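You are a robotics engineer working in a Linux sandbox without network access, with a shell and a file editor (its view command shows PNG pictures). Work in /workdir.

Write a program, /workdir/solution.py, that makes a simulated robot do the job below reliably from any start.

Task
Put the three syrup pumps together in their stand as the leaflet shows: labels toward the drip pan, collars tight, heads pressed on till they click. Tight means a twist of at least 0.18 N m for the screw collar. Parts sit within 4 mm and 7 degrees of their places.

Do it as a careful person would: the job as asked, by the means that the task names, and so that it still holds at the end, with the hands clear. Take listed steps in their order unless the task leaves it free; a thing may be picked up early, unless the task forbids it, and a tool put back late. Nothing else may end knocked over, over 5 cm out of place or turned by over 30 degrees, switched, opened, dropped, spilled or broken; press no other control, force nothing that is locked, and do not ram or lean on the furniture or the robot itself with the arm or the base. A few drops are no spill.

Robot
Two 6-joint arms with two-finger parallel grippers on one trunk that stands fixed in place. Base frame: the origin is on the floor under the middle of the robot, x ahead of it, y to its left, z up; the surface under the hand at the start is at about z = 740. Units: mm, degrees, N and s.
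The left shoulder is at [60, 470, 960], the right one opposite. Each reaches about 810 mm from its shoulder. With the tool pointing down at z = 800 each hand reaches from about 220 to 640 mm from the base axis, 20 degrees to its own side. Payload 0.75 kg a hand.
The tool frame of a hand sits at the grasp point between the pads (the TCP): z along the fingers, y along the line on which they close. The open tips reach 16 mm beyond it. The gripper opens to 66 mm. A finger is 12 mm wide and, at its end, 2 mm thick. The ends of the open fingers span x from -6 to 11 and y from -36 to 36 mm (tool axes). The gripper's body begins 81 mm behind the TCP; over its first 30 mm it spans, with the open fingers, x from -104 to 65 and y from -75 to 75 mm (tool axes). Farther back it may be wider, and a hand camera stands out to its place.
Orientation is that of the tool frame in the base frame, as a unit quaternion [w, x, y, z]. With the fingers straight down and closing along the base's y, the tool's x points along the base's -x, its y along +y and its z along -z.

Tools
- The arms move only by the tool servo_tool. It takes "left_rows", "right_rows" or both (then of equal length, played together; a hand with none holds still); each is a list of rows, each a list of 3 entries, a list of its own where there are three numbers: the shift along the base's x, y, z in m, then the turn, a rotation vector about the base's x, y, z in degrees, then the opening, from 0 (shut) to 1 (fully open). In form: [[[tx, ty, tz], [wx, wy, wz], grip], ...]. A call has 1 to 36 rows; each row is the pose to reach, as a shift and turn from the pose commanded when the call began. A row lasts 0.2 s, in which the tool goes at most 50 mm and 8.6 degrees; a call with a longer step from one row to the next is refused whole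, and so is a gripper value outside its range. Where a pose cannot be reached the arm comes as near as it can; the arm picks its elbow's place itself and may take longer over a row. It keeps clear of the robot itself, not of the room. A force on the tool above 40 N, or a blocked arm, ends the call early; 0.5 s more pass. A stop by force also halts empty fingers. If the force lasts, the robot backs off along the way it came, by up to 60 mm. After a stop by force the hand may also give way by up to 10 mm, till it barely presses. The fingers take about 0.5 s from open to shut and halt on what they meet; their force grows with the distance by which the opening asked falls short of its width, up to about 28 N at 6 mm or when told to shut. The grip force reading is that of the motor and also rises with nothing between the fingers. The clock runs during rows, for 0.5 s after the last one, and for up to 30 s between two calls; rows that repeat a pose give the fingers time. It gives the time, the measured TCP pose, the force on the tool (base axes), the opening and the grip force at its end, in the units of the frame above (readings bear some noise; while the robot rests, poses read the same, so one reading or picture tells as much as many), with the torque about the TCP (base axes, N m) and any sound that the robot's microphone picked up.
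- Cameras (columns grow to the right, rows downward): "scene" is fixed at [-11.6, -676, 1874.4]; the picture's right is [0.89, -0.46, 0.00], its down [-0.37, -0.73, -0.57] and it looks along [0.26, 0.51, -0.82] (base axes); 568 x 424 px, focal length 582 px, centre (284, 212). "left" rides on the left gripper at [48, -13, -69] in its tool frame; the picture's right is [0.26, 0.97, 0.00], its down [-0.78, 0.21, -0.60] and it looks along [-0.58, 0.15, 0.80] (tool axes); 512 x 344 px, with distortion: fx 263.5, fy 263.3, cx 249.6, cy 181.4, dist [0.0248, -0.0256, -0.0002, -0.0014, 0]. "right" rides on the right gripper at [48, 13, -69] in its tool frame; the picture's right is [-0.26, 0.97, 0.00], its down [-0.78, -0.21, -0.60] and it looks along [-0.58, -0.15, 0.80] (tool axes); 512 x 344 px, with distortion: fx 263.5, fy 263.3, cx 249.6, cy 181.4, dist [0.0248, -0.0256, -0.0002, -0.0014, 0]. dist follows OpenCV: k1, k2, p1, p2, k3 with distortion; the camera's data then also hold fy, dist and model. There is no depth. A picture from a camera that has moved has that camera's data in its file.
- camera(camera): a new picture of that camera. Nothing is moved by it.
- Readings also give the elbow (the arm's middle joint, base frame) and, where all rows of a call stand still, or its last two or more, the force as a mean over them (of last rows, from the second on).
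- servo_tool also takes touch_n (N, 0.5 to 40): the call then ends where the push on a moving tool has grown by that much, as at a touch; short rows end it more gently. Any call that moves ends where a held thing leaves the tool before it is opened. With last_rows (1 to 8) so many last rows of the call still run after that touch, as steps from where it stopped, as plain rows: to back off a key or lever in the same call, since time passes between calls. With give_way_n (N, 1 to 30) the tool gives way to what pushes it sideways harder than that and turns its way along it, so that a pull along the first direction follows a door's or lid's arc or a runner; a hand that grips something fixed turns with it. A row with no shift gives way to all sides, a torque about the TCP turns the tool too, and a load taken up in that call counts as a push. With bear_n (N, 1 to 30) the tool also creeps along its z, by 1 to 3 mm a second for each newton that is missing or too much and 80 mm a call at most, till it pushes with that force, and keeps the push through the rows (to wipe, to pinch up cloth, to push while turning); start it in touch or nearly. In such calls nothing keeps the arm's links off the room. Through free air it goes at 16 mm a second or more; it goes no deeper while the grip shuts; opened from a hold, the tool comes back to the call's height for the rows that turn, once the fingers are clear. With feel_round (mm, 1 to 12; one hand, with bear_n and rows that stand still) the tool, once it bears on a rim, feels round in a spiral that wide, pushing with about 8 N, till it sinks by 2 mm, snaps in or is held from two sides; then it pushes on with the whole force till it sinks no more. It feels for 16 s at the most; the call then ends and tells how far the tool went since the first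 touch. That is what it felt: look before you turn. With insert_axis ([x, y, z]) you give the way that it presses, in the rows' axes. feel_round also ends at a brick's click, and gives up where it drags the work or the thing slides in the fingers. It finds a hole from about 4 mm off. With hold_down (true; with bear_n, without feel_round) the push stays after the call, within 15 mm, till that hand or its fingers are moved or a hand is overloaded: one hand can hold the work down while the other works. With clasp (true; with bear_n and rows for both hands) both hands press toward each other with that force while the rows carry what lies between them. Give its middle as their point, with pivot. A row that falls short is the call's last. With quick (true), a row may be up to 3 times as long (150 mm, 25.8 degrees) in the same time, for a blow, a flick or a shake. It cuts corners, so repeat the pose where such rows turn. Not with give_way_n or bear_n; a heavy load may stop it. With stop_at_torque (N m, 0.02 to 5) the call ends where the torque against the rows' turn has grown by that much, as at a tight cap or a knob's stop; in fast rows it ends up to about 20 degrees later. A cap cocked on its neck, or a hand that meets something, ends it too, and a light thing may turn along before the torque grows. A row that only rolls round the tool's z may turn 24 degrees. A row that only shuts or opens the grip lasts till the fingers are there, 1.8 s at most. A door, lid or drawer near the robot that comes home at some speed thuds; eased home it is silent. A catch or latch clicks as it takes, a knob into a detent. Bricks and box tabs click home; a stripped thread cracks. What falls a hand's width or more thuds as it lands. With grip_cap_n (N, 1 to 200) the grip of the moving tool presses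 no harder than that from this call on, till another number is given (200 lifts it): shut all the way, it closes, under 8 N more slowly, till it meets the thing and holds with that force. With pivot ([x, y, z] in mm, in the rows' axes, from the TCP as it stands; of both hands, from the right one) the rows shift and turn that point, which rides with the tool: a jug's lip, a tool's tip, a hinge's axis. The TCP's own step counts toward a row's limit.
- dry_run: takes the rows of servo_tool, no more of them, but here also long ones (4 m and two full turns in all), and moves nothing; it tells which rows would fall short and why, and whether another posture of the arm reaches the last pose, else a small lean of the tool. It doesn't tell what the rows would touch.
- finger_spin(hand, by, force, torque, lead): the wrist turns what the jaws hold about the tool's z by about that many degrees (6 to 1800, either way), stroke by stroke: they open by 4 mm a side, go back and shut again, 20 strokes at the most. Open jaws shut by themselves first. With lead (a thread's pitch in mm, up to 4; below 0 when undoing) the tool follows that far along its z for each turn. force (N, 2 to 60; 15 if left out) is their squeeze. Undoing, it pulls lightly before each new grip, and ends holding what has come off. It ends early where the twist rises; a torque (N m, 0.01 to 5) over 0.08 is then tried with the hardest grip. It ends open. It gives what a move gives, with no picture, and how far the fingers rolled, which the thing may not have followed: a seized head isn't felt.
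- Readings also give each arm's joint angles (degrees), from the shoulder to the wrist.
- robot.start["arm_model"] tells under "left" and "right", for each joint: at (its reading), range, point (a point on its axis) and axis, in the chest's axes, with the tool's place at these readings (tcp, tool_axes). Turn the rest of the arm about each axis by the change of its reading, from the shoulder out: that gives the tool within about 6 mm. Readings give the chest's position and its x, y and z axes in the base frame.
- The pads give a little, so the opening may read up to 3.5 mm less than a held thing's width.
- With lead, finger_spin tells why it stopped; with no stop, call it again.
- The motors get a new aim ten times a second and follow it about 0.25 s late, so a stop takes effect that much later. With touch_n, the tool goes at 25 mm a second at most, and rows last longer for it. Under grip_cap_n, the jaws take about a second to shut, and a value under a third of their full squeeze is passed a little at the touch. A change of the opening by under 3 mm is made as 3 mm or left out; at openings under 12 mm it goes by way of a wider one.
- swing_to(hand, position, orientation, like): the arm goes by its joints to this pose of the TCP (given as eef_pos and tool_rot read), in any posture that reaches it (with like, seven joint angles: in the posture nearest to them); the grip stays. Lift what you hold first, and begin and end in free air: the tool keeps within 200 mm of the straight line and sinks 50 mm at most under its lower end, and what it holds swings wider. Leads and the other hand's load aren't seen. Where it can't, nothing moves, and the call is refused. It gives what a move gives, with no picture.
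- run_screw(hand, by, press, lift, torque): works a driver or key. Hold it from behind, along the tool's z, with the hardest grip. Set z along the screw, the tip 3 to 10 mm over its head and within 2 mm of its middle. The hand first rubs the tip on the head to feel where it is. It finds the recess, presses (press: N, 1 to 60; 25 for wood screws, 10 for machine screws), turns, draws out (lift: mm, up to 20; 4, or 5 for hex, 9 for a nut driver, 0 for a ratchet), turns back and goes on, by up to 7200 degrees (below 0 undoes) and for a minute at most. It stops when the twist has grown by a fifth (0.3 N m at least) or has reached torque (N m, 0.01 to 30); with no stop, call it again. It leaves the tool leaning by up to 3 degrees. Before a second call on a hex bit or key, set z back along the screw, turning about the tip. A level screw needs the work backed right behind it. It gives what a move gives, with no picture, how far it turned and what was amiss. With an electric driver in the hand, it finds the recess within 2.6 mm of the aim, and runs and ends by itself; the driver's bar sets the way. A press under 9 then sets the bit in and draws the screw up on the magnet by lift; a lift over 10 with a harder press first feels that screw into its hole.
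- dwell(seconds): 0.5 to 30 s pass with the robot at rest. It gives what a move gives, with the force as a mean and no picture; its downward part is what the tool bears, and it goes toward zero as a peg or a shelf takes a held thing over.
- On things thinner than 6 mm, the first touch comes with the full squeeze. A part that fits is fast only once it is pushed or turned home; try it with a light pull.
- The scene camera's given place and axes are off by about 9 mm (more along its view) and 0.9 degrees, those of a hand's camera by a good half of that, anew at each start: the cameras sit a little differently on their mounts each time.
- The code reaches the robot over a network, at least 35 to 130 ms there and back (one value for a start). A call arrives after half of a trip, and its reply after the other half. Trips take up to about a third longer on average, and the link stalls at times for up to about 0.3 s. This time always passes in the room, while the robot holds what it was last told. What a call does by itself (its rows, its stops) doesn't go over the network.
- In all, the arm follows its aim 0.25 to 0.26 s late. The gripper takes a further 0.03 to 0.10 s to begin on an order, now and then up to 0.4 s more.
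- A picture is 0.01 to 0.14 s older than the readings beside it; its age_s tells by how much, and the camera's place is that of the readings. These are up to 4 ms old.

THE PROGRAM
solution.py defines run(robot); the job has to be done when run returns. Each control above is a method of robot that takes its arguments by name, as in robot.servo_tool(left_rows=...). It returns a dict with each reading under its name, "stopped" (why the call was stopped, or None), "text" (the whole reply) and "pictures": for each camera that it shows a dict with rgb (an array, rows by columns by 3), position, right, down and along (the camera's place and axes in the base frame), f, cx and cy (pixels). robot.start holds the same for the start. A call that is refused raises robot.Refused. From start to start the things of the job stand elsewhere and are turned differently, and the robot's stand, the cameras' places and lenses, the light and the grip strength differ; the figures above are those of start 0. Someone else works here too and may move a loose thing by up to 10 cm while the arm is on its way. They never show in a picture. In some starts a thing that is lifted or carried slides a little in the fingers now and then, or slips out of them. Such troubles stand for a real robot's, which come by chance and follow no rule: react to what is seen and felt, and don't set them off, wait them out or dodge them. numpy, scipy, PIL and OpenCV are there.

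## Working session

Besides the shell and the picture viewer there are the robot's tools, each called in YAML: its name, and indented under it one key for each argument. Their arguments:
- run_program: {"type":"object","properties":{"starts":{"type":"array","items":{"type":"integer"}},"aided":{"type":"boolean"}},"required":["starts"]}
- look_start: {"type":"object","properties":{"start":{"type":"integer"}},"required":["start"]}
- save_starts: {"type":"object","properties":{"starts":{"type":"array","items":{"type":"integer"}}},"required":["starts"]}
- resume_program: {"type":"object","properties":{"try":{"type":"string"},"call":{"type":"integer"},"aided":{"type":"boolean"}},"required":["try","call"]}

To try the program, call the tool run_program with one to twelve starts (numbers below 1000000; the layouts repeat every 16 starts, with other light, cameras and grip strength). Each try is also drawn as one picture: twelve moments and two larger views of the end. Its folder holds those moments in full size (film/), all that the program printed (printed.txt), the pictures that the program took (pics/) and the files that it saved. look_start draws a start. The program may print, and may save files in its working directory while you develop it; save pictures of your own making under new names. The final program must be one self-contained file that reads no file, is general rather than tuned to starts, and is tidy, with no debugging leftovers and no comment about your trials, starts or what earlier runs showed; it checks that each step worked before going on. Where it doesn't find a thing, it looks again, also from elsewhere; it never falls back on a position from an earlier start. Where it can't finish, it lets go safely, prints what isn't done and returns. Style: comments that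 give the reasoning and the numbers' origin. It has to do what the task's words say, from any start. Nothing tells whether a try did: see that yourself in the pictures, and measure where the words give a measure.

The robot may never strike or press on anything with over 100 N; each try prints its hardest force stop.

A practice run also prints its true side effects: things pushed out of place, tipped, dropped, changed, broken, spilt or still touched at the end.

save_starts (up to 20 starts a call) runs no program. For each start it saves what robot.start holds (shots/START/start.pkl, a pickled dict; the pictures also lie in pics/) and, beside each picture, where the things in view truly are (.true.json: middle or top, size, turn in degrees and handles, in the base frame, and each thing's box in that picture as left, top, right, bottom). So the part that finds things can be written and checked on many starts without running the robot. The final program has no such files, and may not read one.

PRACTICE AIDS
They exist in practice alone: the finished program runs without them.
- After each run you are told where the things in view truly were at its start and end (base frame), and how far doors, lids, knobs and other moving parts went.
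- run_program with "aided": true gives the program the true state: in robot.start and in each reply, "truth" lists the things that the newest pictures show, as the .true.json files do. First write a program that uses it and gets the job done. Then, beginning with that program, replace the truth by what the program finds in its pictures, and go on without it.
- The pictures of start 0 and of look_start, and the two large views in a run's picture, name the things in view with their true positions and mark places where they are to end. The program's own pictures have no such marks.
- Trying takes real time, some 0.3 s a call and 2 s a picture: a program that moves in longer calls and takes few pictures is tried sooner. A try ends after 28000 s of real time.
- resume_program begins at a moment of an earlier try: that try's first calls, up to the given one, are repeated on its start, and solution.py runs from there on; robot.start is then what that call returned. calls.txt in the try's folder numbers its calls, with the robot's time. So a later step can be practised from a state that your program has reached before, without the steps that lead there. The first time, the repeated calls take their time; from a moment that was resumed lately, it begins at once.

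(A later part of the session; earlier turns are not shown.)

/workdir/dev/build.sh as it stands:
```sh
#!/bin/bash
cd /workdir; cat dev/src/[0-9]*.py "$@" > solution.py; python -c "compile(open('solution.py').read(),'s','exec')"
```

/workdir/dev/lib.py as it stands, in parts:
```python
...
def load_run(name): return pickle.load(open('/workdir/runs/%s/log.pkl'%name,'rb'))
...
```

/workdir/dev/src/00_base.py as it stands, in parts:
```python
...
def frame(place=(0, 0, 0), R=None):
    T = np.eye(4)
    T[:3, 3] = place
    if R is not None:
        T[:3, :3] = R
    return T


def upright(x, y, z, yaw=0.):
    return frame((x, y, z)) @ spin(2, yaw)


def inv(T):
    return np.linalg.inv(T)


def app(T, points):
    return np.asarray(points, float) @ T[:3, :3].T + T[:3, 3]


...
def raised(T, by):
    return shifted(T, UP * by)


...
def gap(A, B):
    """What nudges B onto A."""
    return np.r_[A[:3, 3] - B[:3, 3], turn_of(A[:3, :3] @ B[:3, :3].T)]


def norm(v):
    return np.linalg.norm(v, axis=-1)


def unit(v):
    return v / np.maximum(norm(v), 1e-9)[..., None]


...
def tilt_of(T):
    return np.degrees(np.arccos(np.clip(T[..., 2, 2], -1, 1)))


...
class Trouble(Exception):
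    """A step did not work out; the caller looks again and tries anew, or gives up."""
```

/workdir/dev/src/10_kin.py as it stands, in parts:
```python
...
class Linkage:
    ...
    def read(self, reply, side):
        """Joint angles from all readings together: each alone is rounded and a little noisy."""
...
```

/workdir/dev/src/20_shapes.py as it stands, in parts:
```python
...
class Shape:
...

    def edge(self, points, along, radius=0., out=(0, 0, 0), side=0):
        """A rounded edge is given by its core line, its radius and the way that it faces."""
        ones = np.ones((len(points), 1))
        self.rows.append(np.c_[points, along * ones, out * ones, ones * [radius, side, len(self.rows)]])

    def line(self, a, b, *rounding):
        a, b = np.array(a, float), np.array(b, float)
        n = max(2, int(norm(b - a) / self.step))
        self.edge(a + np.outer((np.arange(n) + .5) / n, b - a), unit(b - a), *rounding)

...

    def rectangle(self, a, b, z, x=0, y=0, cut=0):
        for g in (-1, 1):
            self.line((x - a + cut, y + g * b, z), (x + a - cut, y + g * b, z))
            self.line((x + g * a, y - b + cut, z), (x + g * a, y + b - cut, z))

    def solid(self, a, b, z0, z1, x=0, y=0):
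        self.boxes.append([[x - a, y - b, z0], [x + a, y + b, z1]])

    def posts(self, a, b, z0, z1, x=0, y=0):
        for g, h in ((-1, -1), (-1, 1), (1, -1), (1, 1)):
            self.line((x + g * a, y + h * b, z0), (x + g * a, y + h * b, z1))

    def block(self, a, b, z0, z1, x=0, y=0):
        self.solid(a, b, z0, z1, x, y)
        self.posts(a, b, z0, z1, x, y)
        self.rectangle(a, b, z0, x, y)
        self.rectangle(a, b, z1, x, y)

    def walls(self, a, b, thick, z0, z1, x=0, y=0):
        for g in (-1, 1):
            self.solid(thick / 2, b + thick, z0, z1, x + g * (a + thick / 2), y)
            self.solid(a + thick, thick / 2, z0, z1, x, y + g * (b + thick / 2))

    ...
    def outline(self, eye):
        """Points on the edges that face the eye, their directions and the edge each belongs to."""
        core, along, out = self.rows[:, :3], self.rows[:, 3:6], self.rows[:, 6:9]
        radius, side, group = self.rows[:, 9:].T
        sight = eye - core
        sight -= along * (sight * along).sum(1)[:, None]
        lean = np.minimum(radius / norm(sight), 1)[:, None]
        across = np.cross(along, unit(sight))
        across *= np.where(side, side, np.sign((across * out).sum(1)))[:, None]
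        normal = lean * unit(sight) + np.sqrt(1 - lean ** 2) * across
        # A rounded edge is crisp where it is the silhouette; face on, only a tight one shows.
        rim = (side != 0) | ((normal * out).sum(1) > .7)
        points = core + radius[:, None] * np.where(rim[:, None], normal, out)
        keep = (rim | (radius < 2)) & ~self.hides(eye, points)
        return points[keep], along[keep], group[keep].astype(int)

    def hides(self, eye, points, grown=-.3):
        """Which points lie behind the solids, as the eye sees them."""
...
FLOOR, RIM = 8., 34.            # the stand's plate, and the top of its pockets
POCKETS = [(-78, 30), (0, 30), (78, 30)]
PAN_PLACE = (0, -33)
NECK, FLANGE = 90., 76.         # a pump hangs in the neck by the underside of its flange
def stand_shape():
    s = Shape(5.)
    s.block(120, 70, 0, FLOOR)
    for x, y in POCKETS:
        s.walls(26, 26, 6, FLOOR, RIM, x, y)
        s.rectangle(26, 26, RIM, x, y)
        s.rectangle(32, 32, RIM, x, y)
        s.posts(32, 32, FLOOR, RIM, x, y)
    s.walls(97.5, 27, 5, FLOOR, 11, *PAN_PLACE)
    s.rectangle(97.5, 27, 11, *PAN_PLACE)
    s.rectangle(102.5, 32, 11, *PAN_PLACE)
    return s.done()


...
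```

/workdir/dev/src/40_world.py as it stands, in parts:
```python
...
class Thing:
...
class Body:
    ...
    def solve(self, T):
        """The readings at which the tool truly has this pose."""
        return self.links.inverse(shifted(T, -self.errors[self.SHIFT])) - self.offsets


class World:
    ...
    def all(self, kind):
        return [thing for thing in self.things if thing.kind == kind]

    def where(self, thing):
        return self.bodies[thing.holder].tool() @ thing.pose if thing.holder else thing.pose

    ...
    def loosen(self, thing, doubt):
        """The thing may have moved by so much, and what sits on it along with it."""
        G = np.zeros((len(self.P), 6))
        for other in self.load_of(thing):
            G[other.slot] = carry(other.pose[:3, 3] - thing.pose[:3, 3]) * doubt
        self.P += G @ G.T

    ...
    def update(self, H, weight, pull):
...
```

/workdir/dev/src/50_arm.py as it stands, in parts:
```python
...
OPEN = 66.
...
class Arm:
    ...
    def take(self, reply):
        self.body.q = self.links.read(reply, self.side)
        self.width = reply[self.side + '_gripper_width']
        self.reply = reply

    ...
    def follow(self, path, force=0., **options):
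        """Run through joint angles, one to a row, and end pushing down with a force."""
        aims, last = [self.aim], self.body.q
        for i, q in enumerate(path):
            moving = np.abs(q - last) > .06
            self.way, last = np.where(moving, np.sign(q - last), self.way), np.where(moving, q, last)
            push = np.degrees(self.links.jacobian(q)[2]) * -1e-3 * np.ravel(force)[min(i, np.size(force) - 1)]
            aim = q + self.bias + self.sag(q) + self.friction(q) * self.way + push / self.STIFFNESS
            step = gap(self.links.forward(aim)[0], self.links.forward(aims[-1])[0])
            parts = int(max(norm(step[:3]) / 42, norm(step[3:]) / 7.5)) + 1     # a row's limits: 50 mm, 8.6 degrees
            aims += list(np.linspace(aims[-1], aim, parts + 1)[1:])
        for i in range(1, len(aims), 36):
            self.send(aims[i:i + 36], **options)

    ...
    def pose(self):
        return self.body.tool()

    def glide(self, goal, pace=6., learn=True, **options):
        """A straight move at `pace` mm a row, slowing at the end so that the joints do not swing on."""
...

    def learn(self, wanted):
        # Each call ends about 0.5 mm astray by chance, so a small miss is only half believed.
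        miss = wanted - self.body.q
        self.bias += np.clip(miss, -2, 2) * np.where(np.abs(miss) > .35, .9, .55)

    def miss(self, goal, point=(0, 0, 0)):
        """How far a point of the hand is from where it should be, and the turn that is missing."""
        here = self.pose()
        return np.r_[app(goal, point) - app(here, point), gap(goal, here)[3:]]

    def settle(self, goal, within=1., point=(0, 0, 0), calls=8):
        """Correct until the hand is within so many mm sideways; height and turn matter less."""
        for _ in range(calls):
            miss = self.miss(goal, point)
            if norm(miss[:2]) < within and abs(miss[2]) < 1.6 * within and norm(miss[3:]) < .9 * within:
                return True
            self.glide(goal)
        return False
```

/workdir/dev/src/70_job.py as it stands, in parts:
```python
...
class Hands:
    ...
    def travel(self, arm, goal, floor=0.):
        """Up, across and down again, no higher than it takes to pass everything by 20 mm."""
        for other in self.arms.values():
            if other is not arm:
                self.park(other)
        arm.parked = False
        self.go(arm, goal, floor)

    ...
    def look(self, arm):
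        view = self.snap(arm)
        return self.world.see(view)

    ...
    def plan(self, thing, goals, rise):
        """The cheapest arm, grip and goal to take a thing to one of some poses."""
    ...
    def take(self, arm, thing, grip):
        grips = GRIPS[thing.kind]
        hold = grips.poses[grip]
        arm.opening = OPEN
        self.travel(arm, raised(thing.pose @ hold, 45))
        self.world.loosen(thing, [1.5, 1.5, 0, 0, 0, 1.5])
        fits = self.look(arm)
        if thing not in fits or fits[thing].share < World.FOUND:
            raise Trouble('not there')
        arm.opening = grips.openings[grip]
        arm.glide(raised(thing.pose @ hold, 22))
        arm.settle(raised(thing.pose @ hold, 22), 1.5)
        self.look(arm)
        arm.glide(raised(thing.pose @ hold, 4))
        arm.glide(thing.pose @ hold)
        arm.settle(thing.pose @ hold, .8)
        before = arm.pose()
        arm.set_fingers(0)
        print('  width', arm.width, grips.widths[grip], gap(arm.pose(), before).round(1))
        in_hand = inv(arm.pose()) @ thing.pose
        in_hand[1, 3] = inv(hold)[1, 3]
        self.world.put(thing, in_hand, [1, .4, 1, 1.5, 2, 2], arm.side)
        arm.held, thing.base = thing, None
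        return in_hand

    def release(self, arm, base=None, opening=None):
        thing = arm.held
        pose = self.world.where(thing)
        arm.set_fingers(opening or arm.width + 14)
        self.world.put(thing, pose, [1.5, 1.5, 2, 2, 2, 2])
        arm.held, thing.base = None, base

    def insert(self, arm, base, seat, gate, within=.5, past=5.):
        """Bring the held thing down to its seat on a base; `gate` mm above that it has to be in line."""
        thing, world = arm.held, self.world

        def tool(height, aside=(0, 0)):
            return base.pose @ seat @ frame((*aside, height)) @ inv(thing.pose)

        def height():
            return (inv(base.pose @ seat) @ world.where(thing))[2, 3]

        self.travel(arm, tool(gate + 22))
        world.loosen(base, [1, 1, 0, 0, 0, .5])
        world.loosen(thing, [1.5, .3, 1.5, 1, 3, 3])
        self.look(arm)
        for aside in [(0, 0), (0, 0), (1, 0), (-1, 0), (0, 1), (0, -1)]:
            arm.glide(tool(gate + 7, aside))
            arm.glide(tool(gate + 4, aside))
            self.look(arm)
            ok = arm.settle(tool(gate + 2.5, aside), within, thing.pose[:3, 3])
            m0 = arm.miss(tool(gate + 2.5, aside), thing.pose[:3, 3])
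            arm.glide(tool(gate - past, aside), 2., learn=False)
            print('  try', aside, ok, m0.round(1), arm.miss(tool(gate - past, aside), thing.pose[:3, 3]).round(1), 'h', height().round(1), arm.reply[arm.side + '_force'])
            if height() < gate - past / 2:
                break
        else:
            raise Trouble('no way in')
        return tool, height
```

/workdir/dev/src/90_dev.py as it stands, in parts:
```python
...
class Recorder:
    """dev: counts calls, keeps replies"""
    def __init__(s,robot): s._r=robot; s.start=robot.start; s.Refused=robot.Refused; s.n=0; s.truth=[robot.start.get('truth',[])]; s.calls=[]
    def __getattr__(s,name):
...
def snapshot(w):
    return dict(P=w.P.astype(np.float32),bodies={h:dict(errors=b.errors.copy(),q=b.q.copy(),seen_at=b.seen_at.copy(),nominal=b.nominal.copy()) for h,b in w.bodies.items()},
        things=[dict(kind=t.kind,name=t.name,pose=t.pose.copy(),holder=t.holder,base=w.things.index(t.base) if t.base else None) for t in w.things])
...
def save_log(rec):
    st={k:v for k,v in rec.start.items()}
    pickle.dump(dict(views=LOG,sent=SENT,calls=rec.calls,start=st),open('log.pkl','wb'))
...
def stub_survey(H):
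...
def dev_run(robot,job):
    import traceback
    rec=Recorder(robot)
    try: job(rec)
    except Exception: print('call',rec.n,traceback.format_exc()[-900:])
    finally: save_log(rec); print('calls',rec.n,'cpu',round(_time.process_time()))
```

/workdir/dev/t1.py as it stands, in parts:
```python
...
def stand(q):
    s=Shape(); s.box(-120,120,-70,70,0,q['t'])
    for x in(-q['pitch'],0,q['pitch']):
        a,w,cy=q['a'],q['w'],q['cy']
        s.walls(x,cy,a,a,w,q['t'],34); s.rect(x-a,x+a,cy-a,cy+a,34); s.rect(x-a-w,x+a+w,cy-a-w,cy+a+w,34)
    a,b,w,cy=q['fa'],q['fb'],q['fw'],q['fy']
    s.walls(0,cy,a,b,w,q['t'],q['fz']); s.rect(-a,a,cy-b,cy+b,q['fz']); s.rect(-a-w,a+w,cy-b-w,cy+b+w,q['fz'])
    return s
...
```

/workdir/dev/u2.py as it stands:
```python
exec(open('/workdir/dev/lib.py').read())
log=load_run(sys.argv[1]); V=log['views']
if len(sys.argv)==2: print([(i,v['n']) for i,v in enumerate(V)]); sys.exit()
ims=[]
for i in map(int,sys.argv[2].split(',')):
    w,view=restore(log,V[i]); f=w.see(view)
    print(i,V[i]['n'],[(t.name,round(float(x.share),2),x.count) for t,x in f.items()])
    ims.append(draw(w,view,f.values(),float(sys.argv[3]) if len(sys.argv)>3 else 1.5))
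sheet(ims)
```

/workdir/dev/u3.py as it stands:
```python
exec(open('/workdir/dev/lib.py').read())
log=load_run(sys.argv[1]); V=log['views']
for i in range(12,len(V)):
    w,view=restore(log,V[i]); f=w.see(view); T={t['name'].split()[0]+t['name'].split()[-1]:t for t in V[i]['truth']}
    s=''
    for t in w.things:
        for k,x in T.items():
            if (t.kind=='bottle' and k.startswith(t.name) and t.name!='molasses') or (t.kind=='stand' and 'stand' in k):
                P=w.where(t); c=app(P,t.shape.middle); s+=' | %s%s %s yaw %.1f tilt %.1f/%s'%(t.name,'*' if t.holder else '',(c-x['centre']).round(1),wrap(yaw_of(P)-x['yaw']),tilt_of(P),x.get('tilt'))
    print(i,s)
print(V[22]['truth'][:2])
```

View /workdir/dev/v.png

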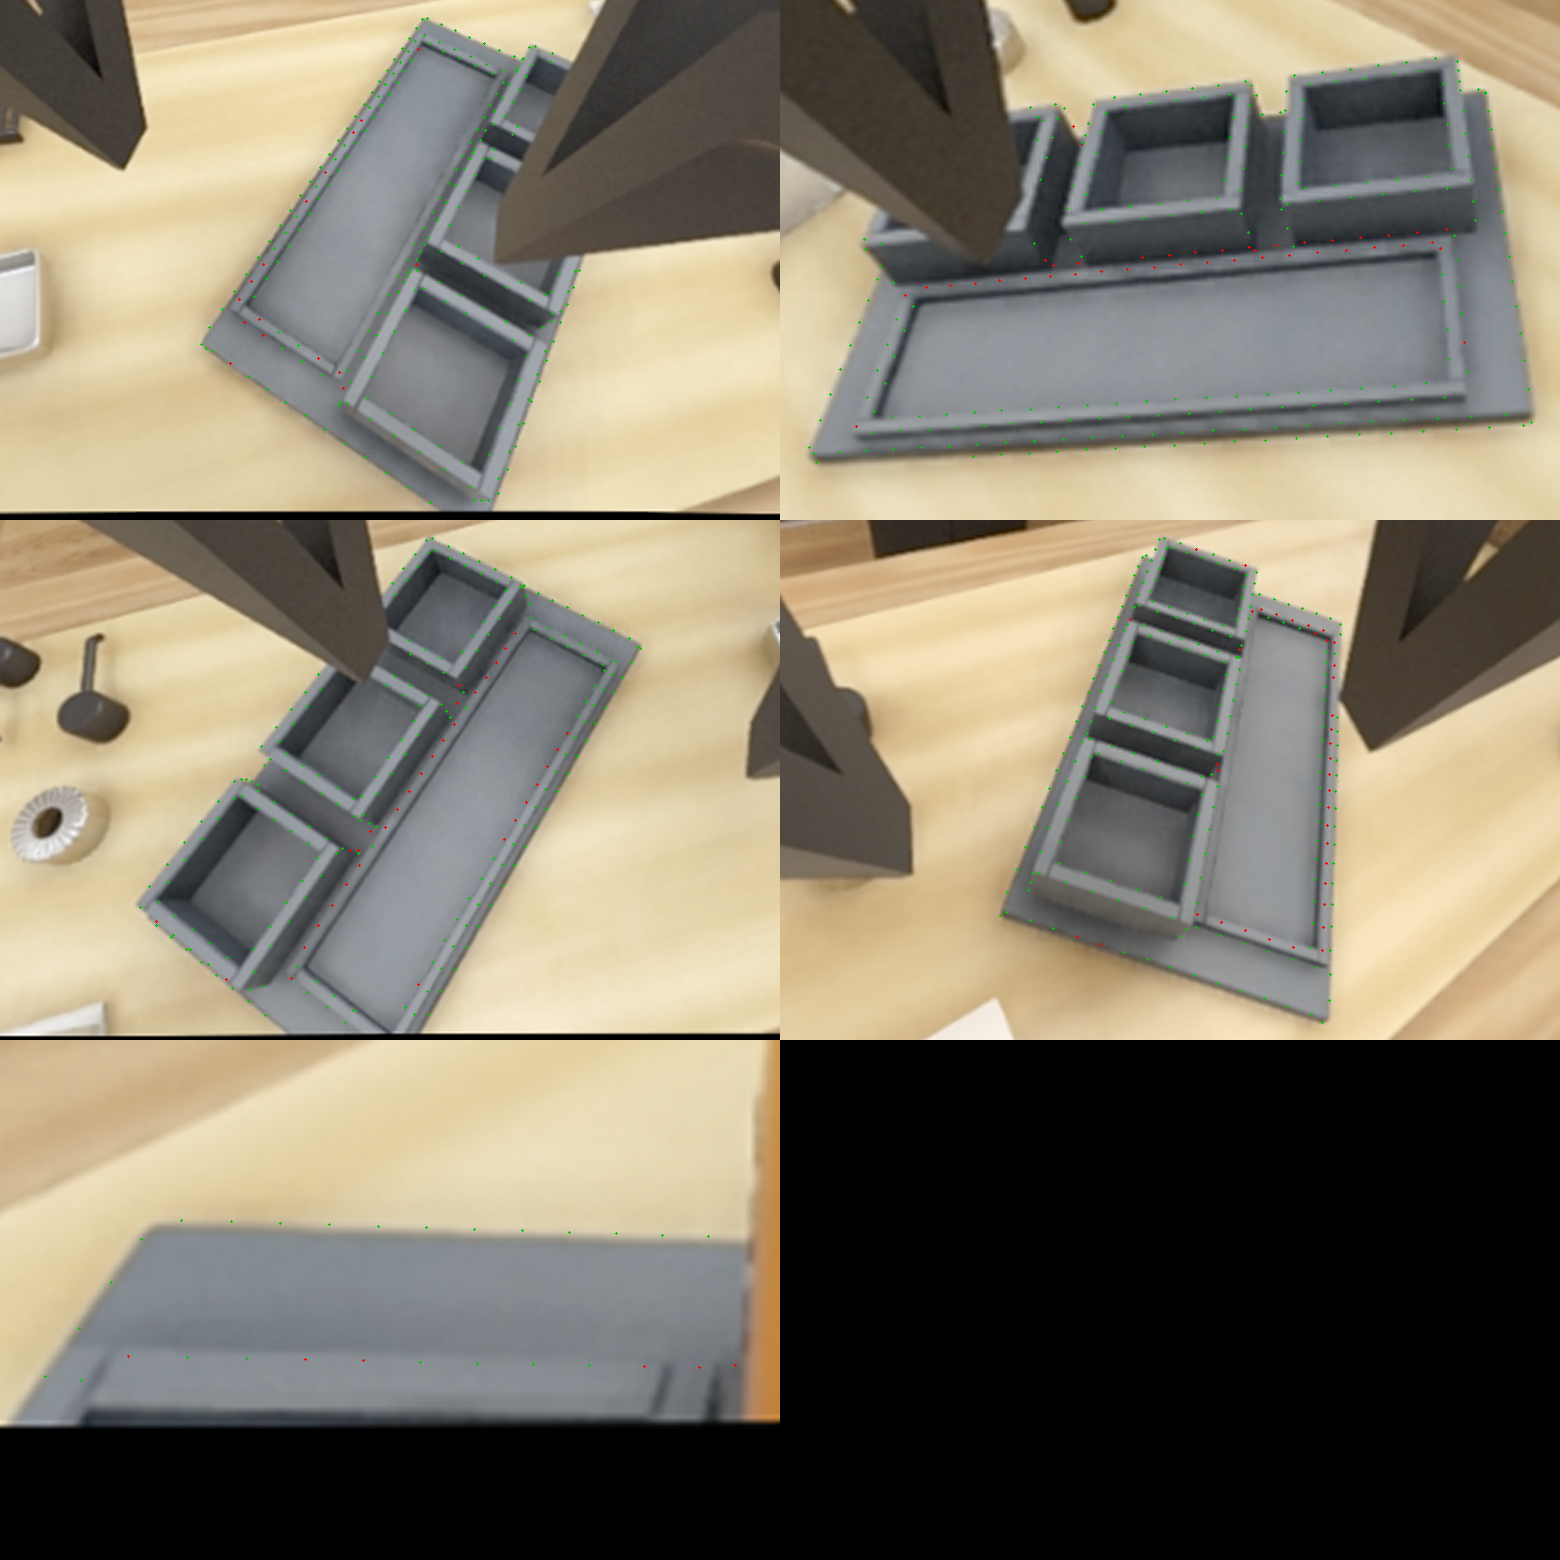

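```bash
cd /workdir; python - <<'E'
import re
p='dev/src/20_shapes.py'; s=open(p).read()
s=s.replace('''    def rectangle(self, a, b, z, x=0, y=0, cut=0):
        for g in (-1, 1):
            self.line((x - a + cut, y + g * b, z), (x + a - cut, y + g * b, z))
            self.line((x + g * a, y - b + cut, z), (x + g * a, y + b - cut, z))
''','''    def rectangle(self, a, b, z, x=0, y=0, cut=0, rounded=0., out=1, up=1, faced=False):
        """A wall's top or foot. A faced one shows only while the wall does, as like meets like."""
        a, b, z = a - out * rounded, b - out * rounded, z - up * rounded
        for g in (-1, 1):
            for p, q, way in (((cut - a, g * b), (a - cut, g * b), (0, g)), ((g * a, cut - b), (g * a, b - cut), (g, 0))):
                facing = unit(np.r_[np.multiply(way, out), 0 if faced else up])
                self.line(np.r_[p, z] + (x, y, 0), np.r_[q, z] + (x, y, 0), rounded, facing, 0, faced)
''')
s=s.replace("def edge(self, points, along, radius=0., out=(0, 0, 0), side=0):","def edge(self, points, along, radius=0., out=(0, 0, 0), side=0, faced=False):")
s=s.replace("ones * [radius, side, len(self.rows)]","ones * [radius, side, faced, len(self.rows)]")
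s=s.replace("radius, side, group = self.rows[:, 9:].T","radius, side, faced, group = self.rows[:, 9:].T")
s=s.replace("keep = (rim | (radius < 2)) & ~self.hides(eye, points)","keep = (rim | (radius < 2)) & ((unit(sight) * out).sum(1) > 1.25 * faced - 1.01) & ~self.hides(eye, points)")
s=s.replace('''    s.block(120, 70, 0, FLOOR)
''','''    s.solid(119.5, 69.5, .5, FLOOR - .5)
    s.rectangle(120, 70, FLOOR, cut=2, rounded=1.2)
    s.rectangle(120, 70, 0, cut=2, rounded=1.2, up=-1)
''')
s=s.replace('''        s.walls(26, 26, 6, FLOOR, RIM, x, y)
        s.rectangle(26, 26, RIM, x, y)
        s.rectangle(32, 32, RIM, x, y)
        s.posts(32, 32, FLOOR, RIM, x, y)
''','''        s.walls(26.2, 26.2, 5.6, FLOOR, RIM - .2, x, y)
        s.rectangle(26, 26, RIM, x, y, rounded=.7, out=-1)
        s.rectangle(32, 32, RIM, x, y, rounded=.7)
        s.posts(31.8, 31.8, FLOOR, RIM, x, y)
''')
s=s.replace('''    s.rectangle(97.5, 27, 11, *PAN_PLACE)
    s.rectangle(102.5, 32, 11, *PAN_PLACE)
''','''    for z in (FLOOR, 10.8):
        s.rectangle(97.5, 27, z, *PAN_PLACE, out=-1, faced=True)
        s.rectangle(102.5, 32, z, *PAN_PLACE, faced=True)
''')
open(p,'w').write(s)

p='dev/src/50_arm.py'; s=open(p).read()
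s=s.replace('''        for i in range(1, len(aims), 36):''','''        # The robot solves for its joints anew only when 0.4 degrees or 1 mm are missing;
        # a last row that rolls by more than that makes it take up the whole aim.
        aims.insert(-1, aims[-1] - [0, 0, 0, 0, 0, .85 * (self.way[5] or 1)])
        for i in range(1, len(aims), 36):''')
s=s.replace("norm(step[3:]) / 7.5)","norm(step[3:]) / 7.2)")
a=s.index("    def learn("); 
s=s[:a]+'''    def learn(self, wanted):
        # Each move ends 0.1 to 0.2 degrees astray by chance, so a small miss is only half believed.
        miss = wanted - self.body.q
        self.bias += np.clip(miss, -2, 2) * np.where(np.abs(miss) > .35, .85, .5)

    def miss(self, goal, point=(0, 0, 0)):
        """How far a point of the hand is from where it should be, and the turn that is missing."""
        here = self.pose()
        return np.r_[app(goal, point) - app(here, point), gap(goal, here)[3:]]

    def settle(self, goal, within=1., point=(0, 0, 0), tries=5):
        """Come down to a pose until a point of the hand is within so many mm sideways.

        Each joint takes a short run-up the way it will go on, so its friction has no slack left.
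        """
        q = self.body.solve(goal)
        back = self.body.solve(raised(goal, 6)) - q
        back = np.sign(back + 1e-3) * np.maximum(np.abs(back), .35)
        for _ in range(tries):
            self.follow([q + back * share for share in (1, 1, .5, .15, 0)])
            self.learn(q)
            miss = self.miss(goal, point)
            if norm(miss[:2]) < within and abs(miss[2]) < 2 and norm(miss[3:]) < 1:
                return True
        return False
'''
open(p,'w').write(s)

p='dev/src/70_job.py'; s=open(p).read()
s=s.replace('''        arm.glide(raised(thing.pose @ hold, 22))
        arm.settle(raised(thing.pose @ hold, 22), 1.5)
        self.look(arm)
        arm.glide(raised(thing.pose @ hold, 4))
        arm.glide(thing.pose @ hold)
        arm.settle(thing.pose @ hold, .8)
''','''        arm.glide(raised(thing.pose @ hold, 22))
        self.look(arm)
        arm.glide(raised(thing.pose @ hold, 6))
        arm.settle(thing.pose @ hold, 1.2)
''')
a=s.index("        self.travel(arm, tool(gate + 22))")
s=s[:a]+'''        self.travel(arm, tool(gate + 22))
        world.loosen(thing, [1., .3, 1., .5, 2, 2])
        self.look(arm)
        point = app(thing.pose, lead)
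        arm.glide(tool(gate + 9))
        for i, aside in enumerate([(0, 0), (0, 0), (1, 0), (-1, 0), (0, 1), (0, -1), (1.5, 1.5), (-1.5, -1.5), (1.5, -1.5), (-1.5, 1.5)]):
            if i % 2 == 0:
                arm.glide(tool(gate + 7))
                world.loosen(thing, [.5, .1, .5, .3, 1.5, 1.5])
                self.look(arm)
            ok = arm.settle(tool(gate + 3, aside), within, point)
            m0 = arm.miss(tool(gate + 3, aside), point)
            arm.glide(tool(gate - past, aside), 3., learn=False)
            print('  try', aside, ok, m0[:3].round(1), arm.miss(tool(gate - past, aside), point).round(1), 'h', height().round(1), arm.reply[arm.side + '_force'])
            if height() < gate - past / 2:
                break
        else:
            raise Trouble('no way in')
        return tool, height
'''
s=s.replace("within=.5, past=5.):","within=.9, past=6., lead=(0, 0, 0)):")
open(p,'w').write(s)
E
cat > dev/x1.py <<'E'
def move_in(H,thing,base,seats,gate,within=.9,past=6.,rise=40,arm_only=None):
    cost,arm,grip,i=H.plan(thing,[base.pose@s for s in seats],gate+22)
    print('#',H.robot.n,thing.name,'plan',round(cost,2),arm and arm.side,grip,i,arm and (180-tilt_of(thing.pose@GRIPS[thing.kind].poses[grip])).round())
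    if arm is None: return None
    p0=H.take(arm,thing,grip); arm.glide(raised(arm.pose(),rise),10); f=H.look(arm); print('  inhand',gap(thing.pose,p0),f[thing].share if thing in f else None)
    return (arm,)+H.insert(arm,base,seats[i],gate,within,past)
def sound(arm):
    t=arm.reply['text']; return [l for l in t.split('\n') if any(k in l.lower() for k in('click','sound','thud','heard','crack'))]
def seat(H,arm,base,tool,height,hs):
    for h in hs:
        arm.glide(tool(h),3.,learn=False); print('  down',h,height().round(1),arm.miss(tool(h)).round(1),arm.reply[arm.side+'_force'],sound(arm))
def leave(H,arm,base,up=40):
    t=arm.held; H.release(arm,base); arm.glide(raised(arm.pose(),up),8); arm.opening=OPEN; arm.glide(raised(arm.pose(),10)); f=H.look(arm)
    print('  left',gap(inv(base.pose)@t.pose,np.eye(4)),f[t].share if t in f else None)
def job(robot):
    H=Hands(robot); w=H.world; stub_survey(H); stand=w.all('stand')[0]
    B={t.name:t for t in w.all('bottle')}; B=[B[n] for n in('honey','mustard','molasses')]
    order=sorted(range(3),key=lambda i:app(stand.pose,(*POCKETS[i],0))[1])
    for i in order:
        r=move_in(H,B[i],stand,[frame((*POCKETS[i],FLOOR))],RIM-FLOOR)
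        if r: arm,tool,height=r; seat(H,arm,stand,tool,height,(8,0,-4)); leave(H,arm,stand)
    pan=w.all('pan')[0]; grate=w.all('grate')[0]
    checkpoint(H)
    r=move_in(H,pan,stand,[upright(*PAN_PLACE,FLOOR,a) for a in(0,180)],3,1.2)
    if r:
        arm,tool,height=r; seat(H,arm,stand,tool,height,(-4,)); leave(H,arm,stand)
        r=move_in(H,grate,pan,[upright(0,0,1,a) for a in(0,180)],19,1.2)
        if r: arm,tool,height=r; seat(H,arm,pan,tool,height,(5,0,-3)); leave(H,arm,pan)
    checkpoint(H)
    for i,p in zip(order[::-1],w.all('pump')):
        r=move_in(H,p,B[i],[upright(0,0,NECK-FLANGE,a) for a in range(0,360,30)],FLANGE,1.5,12,rise=88)
        if r: arm,tool,height=r; seat(H,arm,B[i],tool,height,(30,22,14,6,0,-3)); leave(H,arm,B[i]); checkpoint(H)
def run(robot): dev_run(robot,job)
E
cat >> dev/src/90_dev.py <<'E'
def checkpoint(H):
    w=H.world; s=snapshot(w); s['P']=w.P.copy()
    s['arms']={h:{k:(w.things.index(v) if isinstance(v,Thing) else v) for k,v in vars(a).items() if k not in('robot','body','links','reply')} for h,a in H.arms.items()}
    s['start']=H.robot.start0; s['n']=H.robot.n
    pickle.dump(s,open('cp%d.pkl'%H.robot.n,'wb')); print('checkpoint',H.robot.n)
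def resume(robot,path,cls=None):
    s=pickle.load(open(path,'rb')); now=robot.start; robot.start=robot.start0=s['start']; robot.n=s['n']; H=(cls or Hands)(robot); w=H.world
    for i,t in enumerate(s['things']):
        x=Thing(t['kind'],slice(42+6*i,48+6*i)); x.name=t['name']; x.pose=t['pose']; x.holder=t['holder']; w.things.append(x)
    for x,t in zip(w.things,s['things']): x.base=None if t['base'] is None else w.things[t['base']]
    w.P=s['P']
    for h,b in s['bodies'].items(): vars(w.bodies[h]).update(b)
    for h,a in s['arms'].items():
        vars(H.arms[h]).update(a); H.arms[h].held=None if a['held'] is None else w.things[a['held']]
    return H
E
sed -i 's/s.start=robot.start; s.Refused/s.start=s.start0=robot.start; s.Refused/; s/st={k:v for k,v in rec.start.items()}/st=dict(rec.start0)/' dev/src/90_dev.py
python dev/u3.py 010_start7 | sed -n 9,12p; dev/build.sh dev/x1.py
```

```text
20  | stand [-0.2  0.4 -0. ] yaw -0.4 tilt 0.0/0 | honey [ 1.3 -1.  -0.1] yaw 0.5 tilt 0.1/0 | mustard* [-0.4  0.6  1.4] yaw 0.0 tilt 0.5/0
21  | stand [ 0.9  1.2 -0. ] yaw -0.7 tilt 0.0/0 | honey [ 1.9 -0.7  0.3] yaw 0.7 tilt 0.1/0 | mustard* [0.7 0.2 0.9] yaw -0.1 tilt 1.2/2
22  | stand [-1.5  1.8  0. ] yaw -0.6 tilt 0.0/0 | honey [-0.1 -0.2 -0.5] yaw 0.8 tilt 0.3/0 | mustard* [ 0.3 -0.6  0.8] yaw 0.0 tilt 0.2/1
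23  | stand [-2.   2.4 -0. ] yaw -0.6 tilt 0.0/0 | honey [-0.4  0.5 -0.6] yaw 0.7 tilt 0.2/0 | mustard* [ 0.8 -0.9  1.5] yaw -0.9 tilt 0.3/1
```

run_program:
  starts: [7]
  aided: true

```text
start 7: the program ran to its end; ended at 313 s after 167 calls; force stops 0; side effects: pump stand is still touched; pump pan is still touched; picture: runs/016_start7/film.png
truly, at the start (base frame, mm): pump stand middle [433.0, -8.0, 767.0], turned 135.0 degrees; honey bottle middle [297.0, 410.0, 795.0], turned -89.0 degrees; pump middle [528.0, -196.0, 812.0], turned -89.0 degrees; mustard bottle middle [338.0, 277.0, 795.0], turned -150.0 degrees; pump middle [529.0, -246.0, 812.0], turned -89.0 degrees; molasses bottle middle [366.0, 365.0, 795.0], turned 101.0 degrees; pump middle [529.0, -296.0, 812.0], turned -89.0 degrees; drip pan middle [433.0, 288.0, 760.0], turned -89.0 degrees; drip grate middle [560.0, 297.0, 764.0], turned -96.0 degrees; screw collar middle [413.0, -185.0, 759.0], turned -155.0 degrees; pump head middle [338.0, -173.0, 761.0], turned -89.0 degrees; screw collar middle [379.0, -272.0, 759.0], turned -90.0 degrees; pump head middle [328.0, -226.0, 761.0], turned 93.0 degrees; screw collar middle [434.0, -350.0, 759.0], turned -134.0 degrees; pump head middle [508.0, -381.0, 761.0], turned -58.0 degrees; pump drainer middle [529.0, -246.0, 792.0], turned -89.0 degrees
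truly, at the end (base frame, mm): pump stand middle [433.0, -8.0, 767.0], turned 135.0 degrees; honey bottle middle [467.0, -85.0, 803.0], turned 136.0 degrees; pump middle [528.0, -196.0, 812.0], turned -89.0 degrees; mustard bottle middle [411.0, -29.0, 803.0], turned 135.0 degrees; pump middle [529.0, -246.0, 812.0], turned -89.0 degrees; molasses bottle middle [357.0, 26.0, 803.0], turned 134.0 degrees; pump middle [529.0, -296.0, 812.0], turned -89.0 degrees; drip pan middle [458.0, 17.0, 770.0], turned -45.0 degrees; drip grate middle [560.0, 296.0, 764.0], turned -96.0 degrees; screw collar middle [413.0, -185.0, 759.0], turned -155.0 degrees; pump head middle [338.0, -173.0, 761.0], turned -89.0 degrees; screw collar middle [379.0, -272.0, 759.0], turned -90.0 degrees; pump head middle [328.0, -226.0, 761.0], turned 93.0 degrees; screw collar middle [434.0, -350.0, 759.0], turned -134.0 degrees; pump head middle [508.0, -381.0, 761.0], turned -58.0 degrees; maple work board middle [436.0, 18.0, 745.0], turned -89.0 degrees
]
  inhand [-2.9   0.35  0.74 -1.38 -1.35 -4.42] 0.8421929
  try (0, 0) True [-0.5  0.1 -0.5] [-0.8  0.4 -0.8 -0.1  0.2  0.1] h 20.8 [-3.5, 5.7, -0.2]
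  down 8 8.7 [ 0.1  1.  -0.7  0.1  0.2  0.2] [-1.6, 2.3, 0.2] []
  down 0 1.1 [ 0.   0.7 -1.1  0.2  0.1  0.2] [-0.8, 1.2, 0.7] []
  down -4 0.7 [-0.3  1.5 -4.7  0.3  0.3  0.3] [0.1, -0.4, 6.1] []
  left [-0.12 30.09  9.01 -0.37  0.17  0.27] 0.89869064
# 82 molasses plan 0.24 left 91 0 0.0
  width 25.4 26 [-0.3  0.1 -0.3 -0.  -0.   0. ]
  inhand [ 0.17  0.43 -0.12 -0.62  0.1   0.06] 0.8927259
  try (0, 0) True [-0.4  0.2 -1.6] [ 0.2 -0.2  0.7 -0.2 -0.  -0. ] h 19.3 [-1.9, 4.2, -0.9]
  down 8 9.5 [-0.5  0.7 -1.5  0.   0.1 -0.2] [0.0, -0.3, 1.1] []
  down 0 1.5 [-0.2  0.4 -1.5 -0.   0.1 -0.2] [-0.3, -1.2, 4.9] []
  down -4 1.4 [-0.5  0.6 -5.5  0.1  0.2 -0.2] [-1.2, 1.2, 9.2] []
  left [74.05 30.99  5.62  0.9   1.59 -1.11] 0.90597284
checkpoint 109
# 109 pan plan 3.72 left 43 1 10.0
  width 2.2 1.5 [-0.4  0.   0.   0.   0.1 -0.1]
  inhand [0.1  0.28 0.56 0.7  0.32 0.12] 0.9246122
  try (0, 0) True [-1.1 -0.2 -0.4] [-2.   1.  -6.7  0.4  0.3 -0.2] h 3.7 [-3.5, 4.5, 7.5]
  try (0, 0) True [-0.7 -0.5  0.3] [-1.8  0.7 -7.1  0.3  0.3 -0.1] h 4.1 [0.2, 2.0, 8.1]
  try (1, 0) True [ 0.6 -1.   0.1] [-1.   0.6 -5.8 -0.  -0.1 -0. ] h 2.8 [-10.4, 12.9, 8.9]
  try (-1, 0) False [-1.2 -1.2  0.2] [-2.7 -1.1 -6.4  0.1  0.3 -0.1] h 3.4 [-1.8, 4.5, 7.8]
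  try (0, 1) True [-0.1  1.1 -1.1] [-1.1  1.9 -7.9  0.6  0.2 -0.3] h 4.9 [-5.1, 5.5, 12.6]
  try (0, -1) True [ 0.4 -0.7 -0.1] [-1.2  1.4 -6.8  0.2  0.1 -0.3] h 3.8 [-7.9, 10.1, 9.4]
  try (1.5, 1.5) True [-0.6  1.  -1. ] [-0.8  1.5 -8.4  0.4  0.3 -0.2] h 5.4 [-3.5, 4.9, 9.3]
  try (-1.5, -1.5) True [ 0.9 -0.7  0.1] [-1.5  2.6 -7.1  0.5  0.5 -0. ] h 4.1 [-5.1, 7.6, 7.7]
  try (1.5, -1.5) True [-0.5  0.3 -0.2] [-0.8  0.8 -6.8  0.2  0.1 -0.2] h 3.8 [-6.7, 8.0, 9.1]
  try (-1.5, 1.5) True [-0.3 -0.5 -0.2] [-2.8  1.2 -5.6  0.4  0.4  0.2] h 2.6 [-1.7, 3.8, 3.6]
call 167 Traceback (most recent call last):
  File "solution.py", line 1194, in dev_run
    try: job(rec)
         ~~~^^^^^
  File "solution.py", line 1235, in job
    r=move_in(H,pan,stand,[upright(*PAN_PLACE,FLOOR,a) for a in(0,180)],3,1.2)
  File "solution.py", line 1217, in move_in
    return (arm,)+H.insert(arm,base,seats[i],gate,within,past)
                  ~~~~~~~~^^^^^^^^^^^^^^^^^^^^^^^^^^^^^^^^^^^^
  File "solution.py", line 1127, in insert
    raise Trouble('no way in')
<run_path>.Trouble: no way in

calls 167 cpu 5
```

```bash
cd /workdir; head -12 runs/016_start7/printed.txt; python dev/u2.py 016_start7 | tail -c 200; python dev/u2.py 016_start7 30,32,33,35,36,38 1.5 >/dev/null; python - <<'E'
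exec(open('/workdir/dev/lib.py').read())
log=load_run('016_start7')
for v in log['views'][32:]: print([t for t in v['truth'] if 'pan' in t['name']])
E
```

```text
[ 0.53 -0.49  0.67 -1.97  0.53 -0.11  5.45  2.17 -0.26 -0.42  2.16 -7.71  0.4   0.07 -0.08]
[ 0.55  0.    0.41 -1.91 -1.75  1.43 -4.16  2.11  1.02 -0.67  2.68 10.53 -0.04 -0.08  0.88]
# 29 honey plan 4.96 left 81 0 36.0
  width 25.6 26 [-0.1  0.1 -0.1  0.  -0.   0. ]
  inhand [-0.26 -0.25 -0.01  1.33  0.17  0.66] 0.965087
  try (0, 0) True [-0.   0.4 -1.1] [-0.5  1.1  0.   0.2  0.4  0.3] h 20.0 [0.8, -1.9, 1.2]
  down 8 11.2 [-0.2  0.8 -3.1  0.3  0.3  0.2] [2.1, -1.5, 2.2] []
  down 0 5.1 [-0.6  1.  -5.1  0.5  0.3  0.2] [-4.0, 5.3, 2.3] []
  down -4 0.6 [-0.3  0.9 -4.5  0.3  0.5  0.4] [1.3, -0.2, 3.6] []
  left [-78.67  29.79   7.54   0.01  -0.39   1.56] 0.87772685
# 55 mustard plan 1.6 left 79 0 20.0
  width 25.4 26 [ 0.3  0.   0.2  0.  -0.2  0.1]
(20, 64), (21, 66), (22, 69), (23, 82), (24, 84), (25, 86), (26, 91), (27, 93), (28, 96), (29, 109), (30, 111), (31, 113), (32, 120), (33, 122), (34, 125), (35, 132), (36, 144), (37, 152), (38, 160)]
[{'name': 'drip pan', 'centre': [433.0, 288.0, 797.0], 'size': [190.0, 48.0, 20.0], 'yaw': -90.0, 'tilt': 0, 'foot_top_z': [787.0, 808.0]}]
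[{'name': 'drip pan', 'centre': [455.0, 12.0, 795.0], 'size': [190.0, 48.0, 20.0], 'yaw': -46.0, 'tilt': 2, 'foot_top_z': [781.0, 809.0]}]
[{'name': 'drip pan', 'centre': [455.0, 15.0, 777.0], 'size': [190.0, 48.0, 20.0], 'yaw': -45.0, 'tilt': 2, 'foot_top_z': [764.0, 790.0]}]
[{'name': 'drip pan', 'centre': [454.0, 17.0, 775.0], 'size': [190.0, 48.0, 20.0], 'yaw': -44.0, 'tilt': 1, 'foot_top_z': [764.0, 787.0]}]
[{'name': 'drip pan', 'centre': [456.0, 18.0, 775.0], 'size': [190.0, 48.0, 20.0], 'yaw': -44.0, 'tilt': 3, 'foot_top_z': [761.0, 789.0]}]
[{'name': 'drip pan', 'centre': [455.0, 16.0, 774.0], 'size': [190.0, 48.0, 20.0], 'yaw': -46.0, 'tilt': 0, 'foot_top_z': [764.0, 785.0]}]
[{'name': 'drip pan', 'centre': [453.0, 15.0, 776.0], 'size': [190.0, 48.0, 20.0], 'yaw': -45.0, 'tilt': 1, 'foot_top_z': [764.0, 788.0]}]
```

View /workdir/dev/v.png

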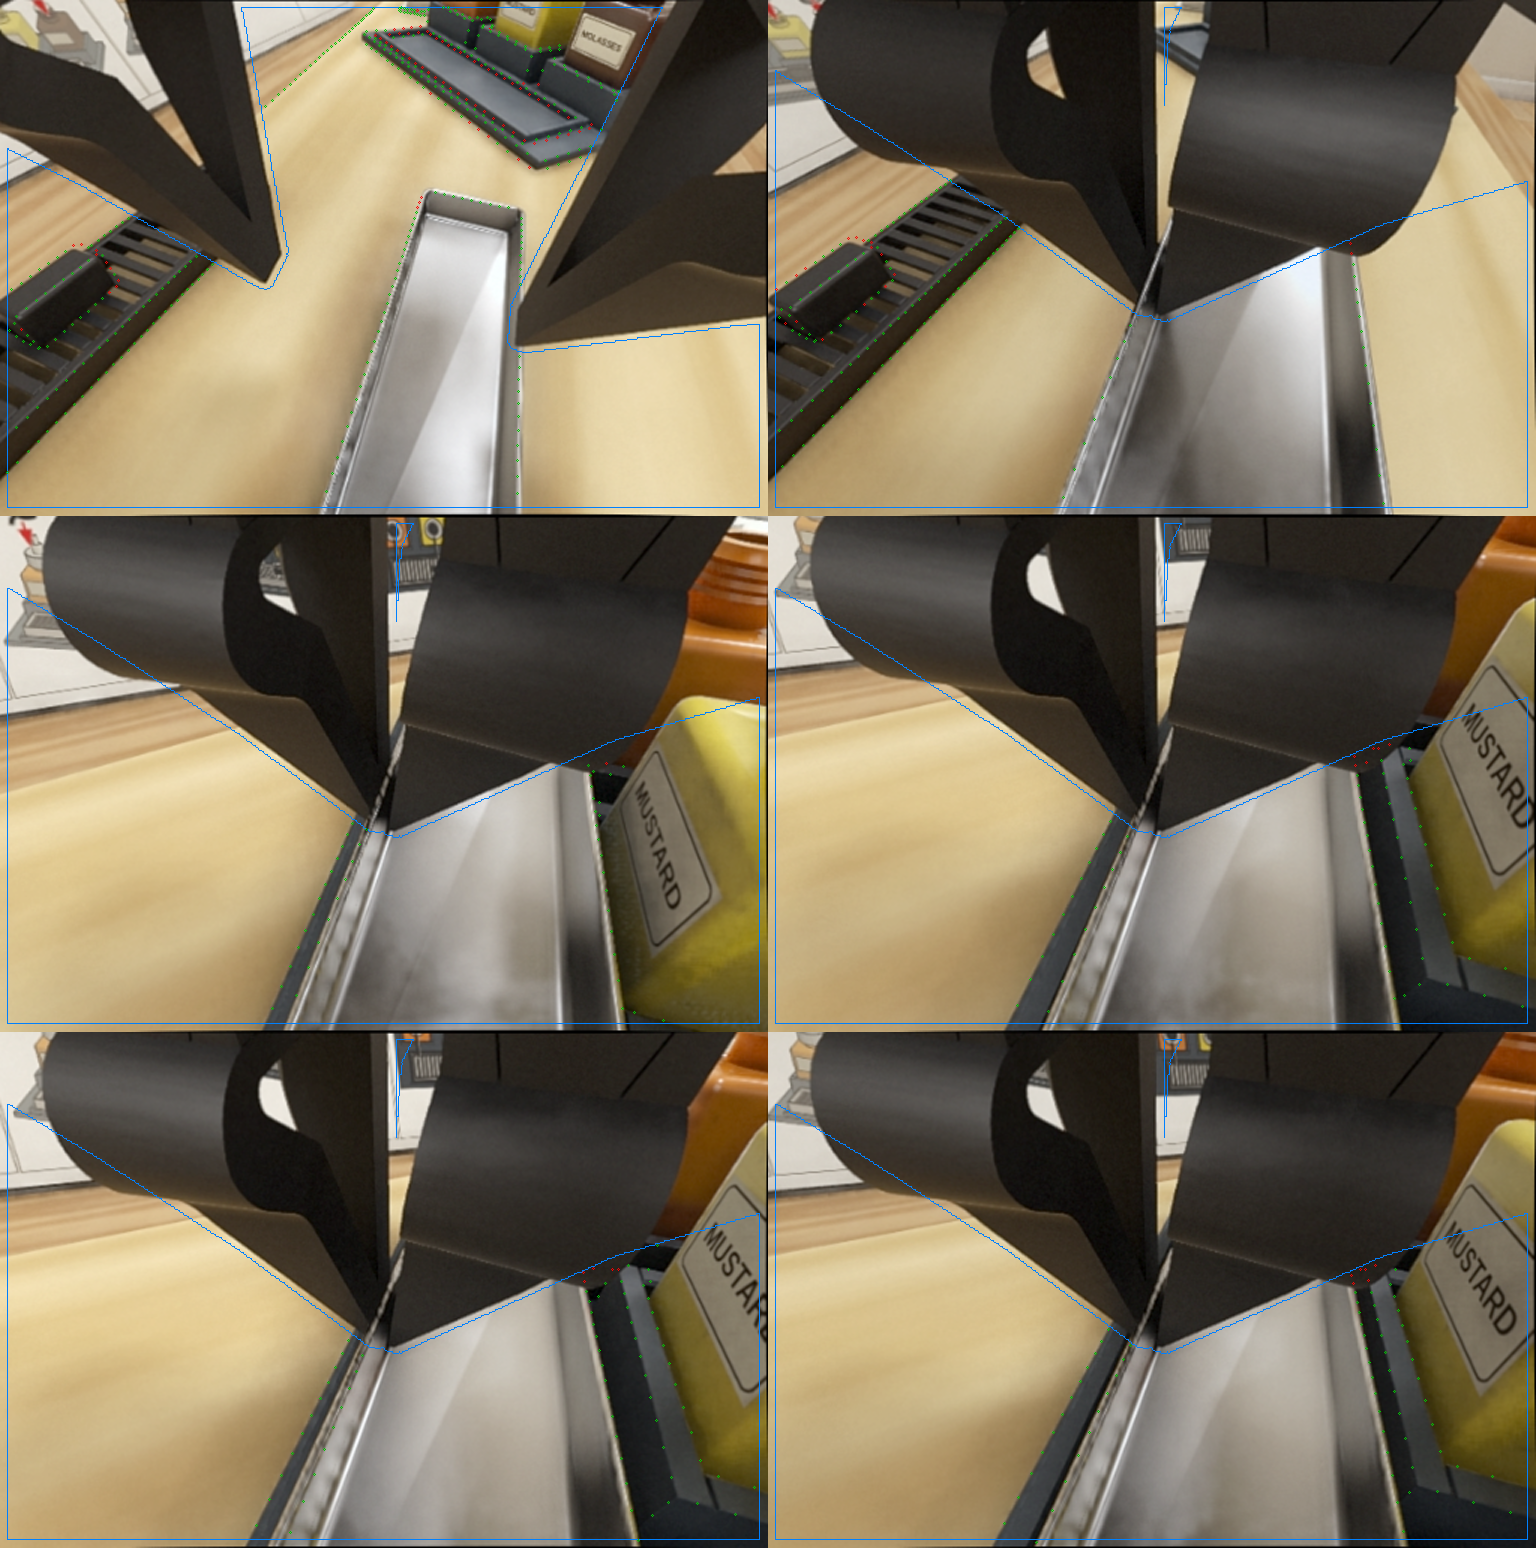

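```bash
cd /workdir; python - <<'E'
s=open('dev/x1.py').read()
s=s[:s.index('def job(')]
open('dev/xc.py','w').write(s)
E
cat > dev/x2.py <<'E'
def job(robot):
    H=resume(robot,'/workdir/runs/016_start7/cp109.pkl'); w=H.world; stand=w.all('stand')[0]
    B={t.name:t for t in w.all('bottle')}; B=[B[n] for n in('honey','mustard','molasses')]
    pan=w.all('pan')[0]; grate=w.all('grate')[0]
    r=move_in(H,pan,stand,[upright(*PAN_PLACE,FLOOR,a) for a in(0,180)],10,1.2,past=4)
    if r:
        arm,tool,height=r; seat(H,arm,stand,tool,height,(1,-3)); leave(H,arm,stand); print([t for t in robot.truth[-1] if 'pan' in t['name']])
        r=move_in(H,grate,pan,[upright(0,0,1,a) for a in(0,180)],19,1.2)
        if r: arm,tool,height=r; seat(H,arm,pan,tool,height,(5,0,-3)); leave(H,arm,pan); print([t for t in robot.truth[-1] if 'grate' in t['name']])
    for i,p in zip((2,1,0),w.all('pump')):
        r=move_in(H,p,B[i],[upright(0,0,NECK-FLANGE,a) for a in range(0,360,30)],FLANGE,1.5,12,rise=88)
        if r: arm,tool,height=r; seat(H,arm,B[i],tool,height,(30,20,10,0,-3)); leave(H,arm,B[i]); checkpoint(H)
def run(robot): dev_run(robot,job)
E
dev/build.sh dev/xc.py dev/x2.py
```

```text
(no output)
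```

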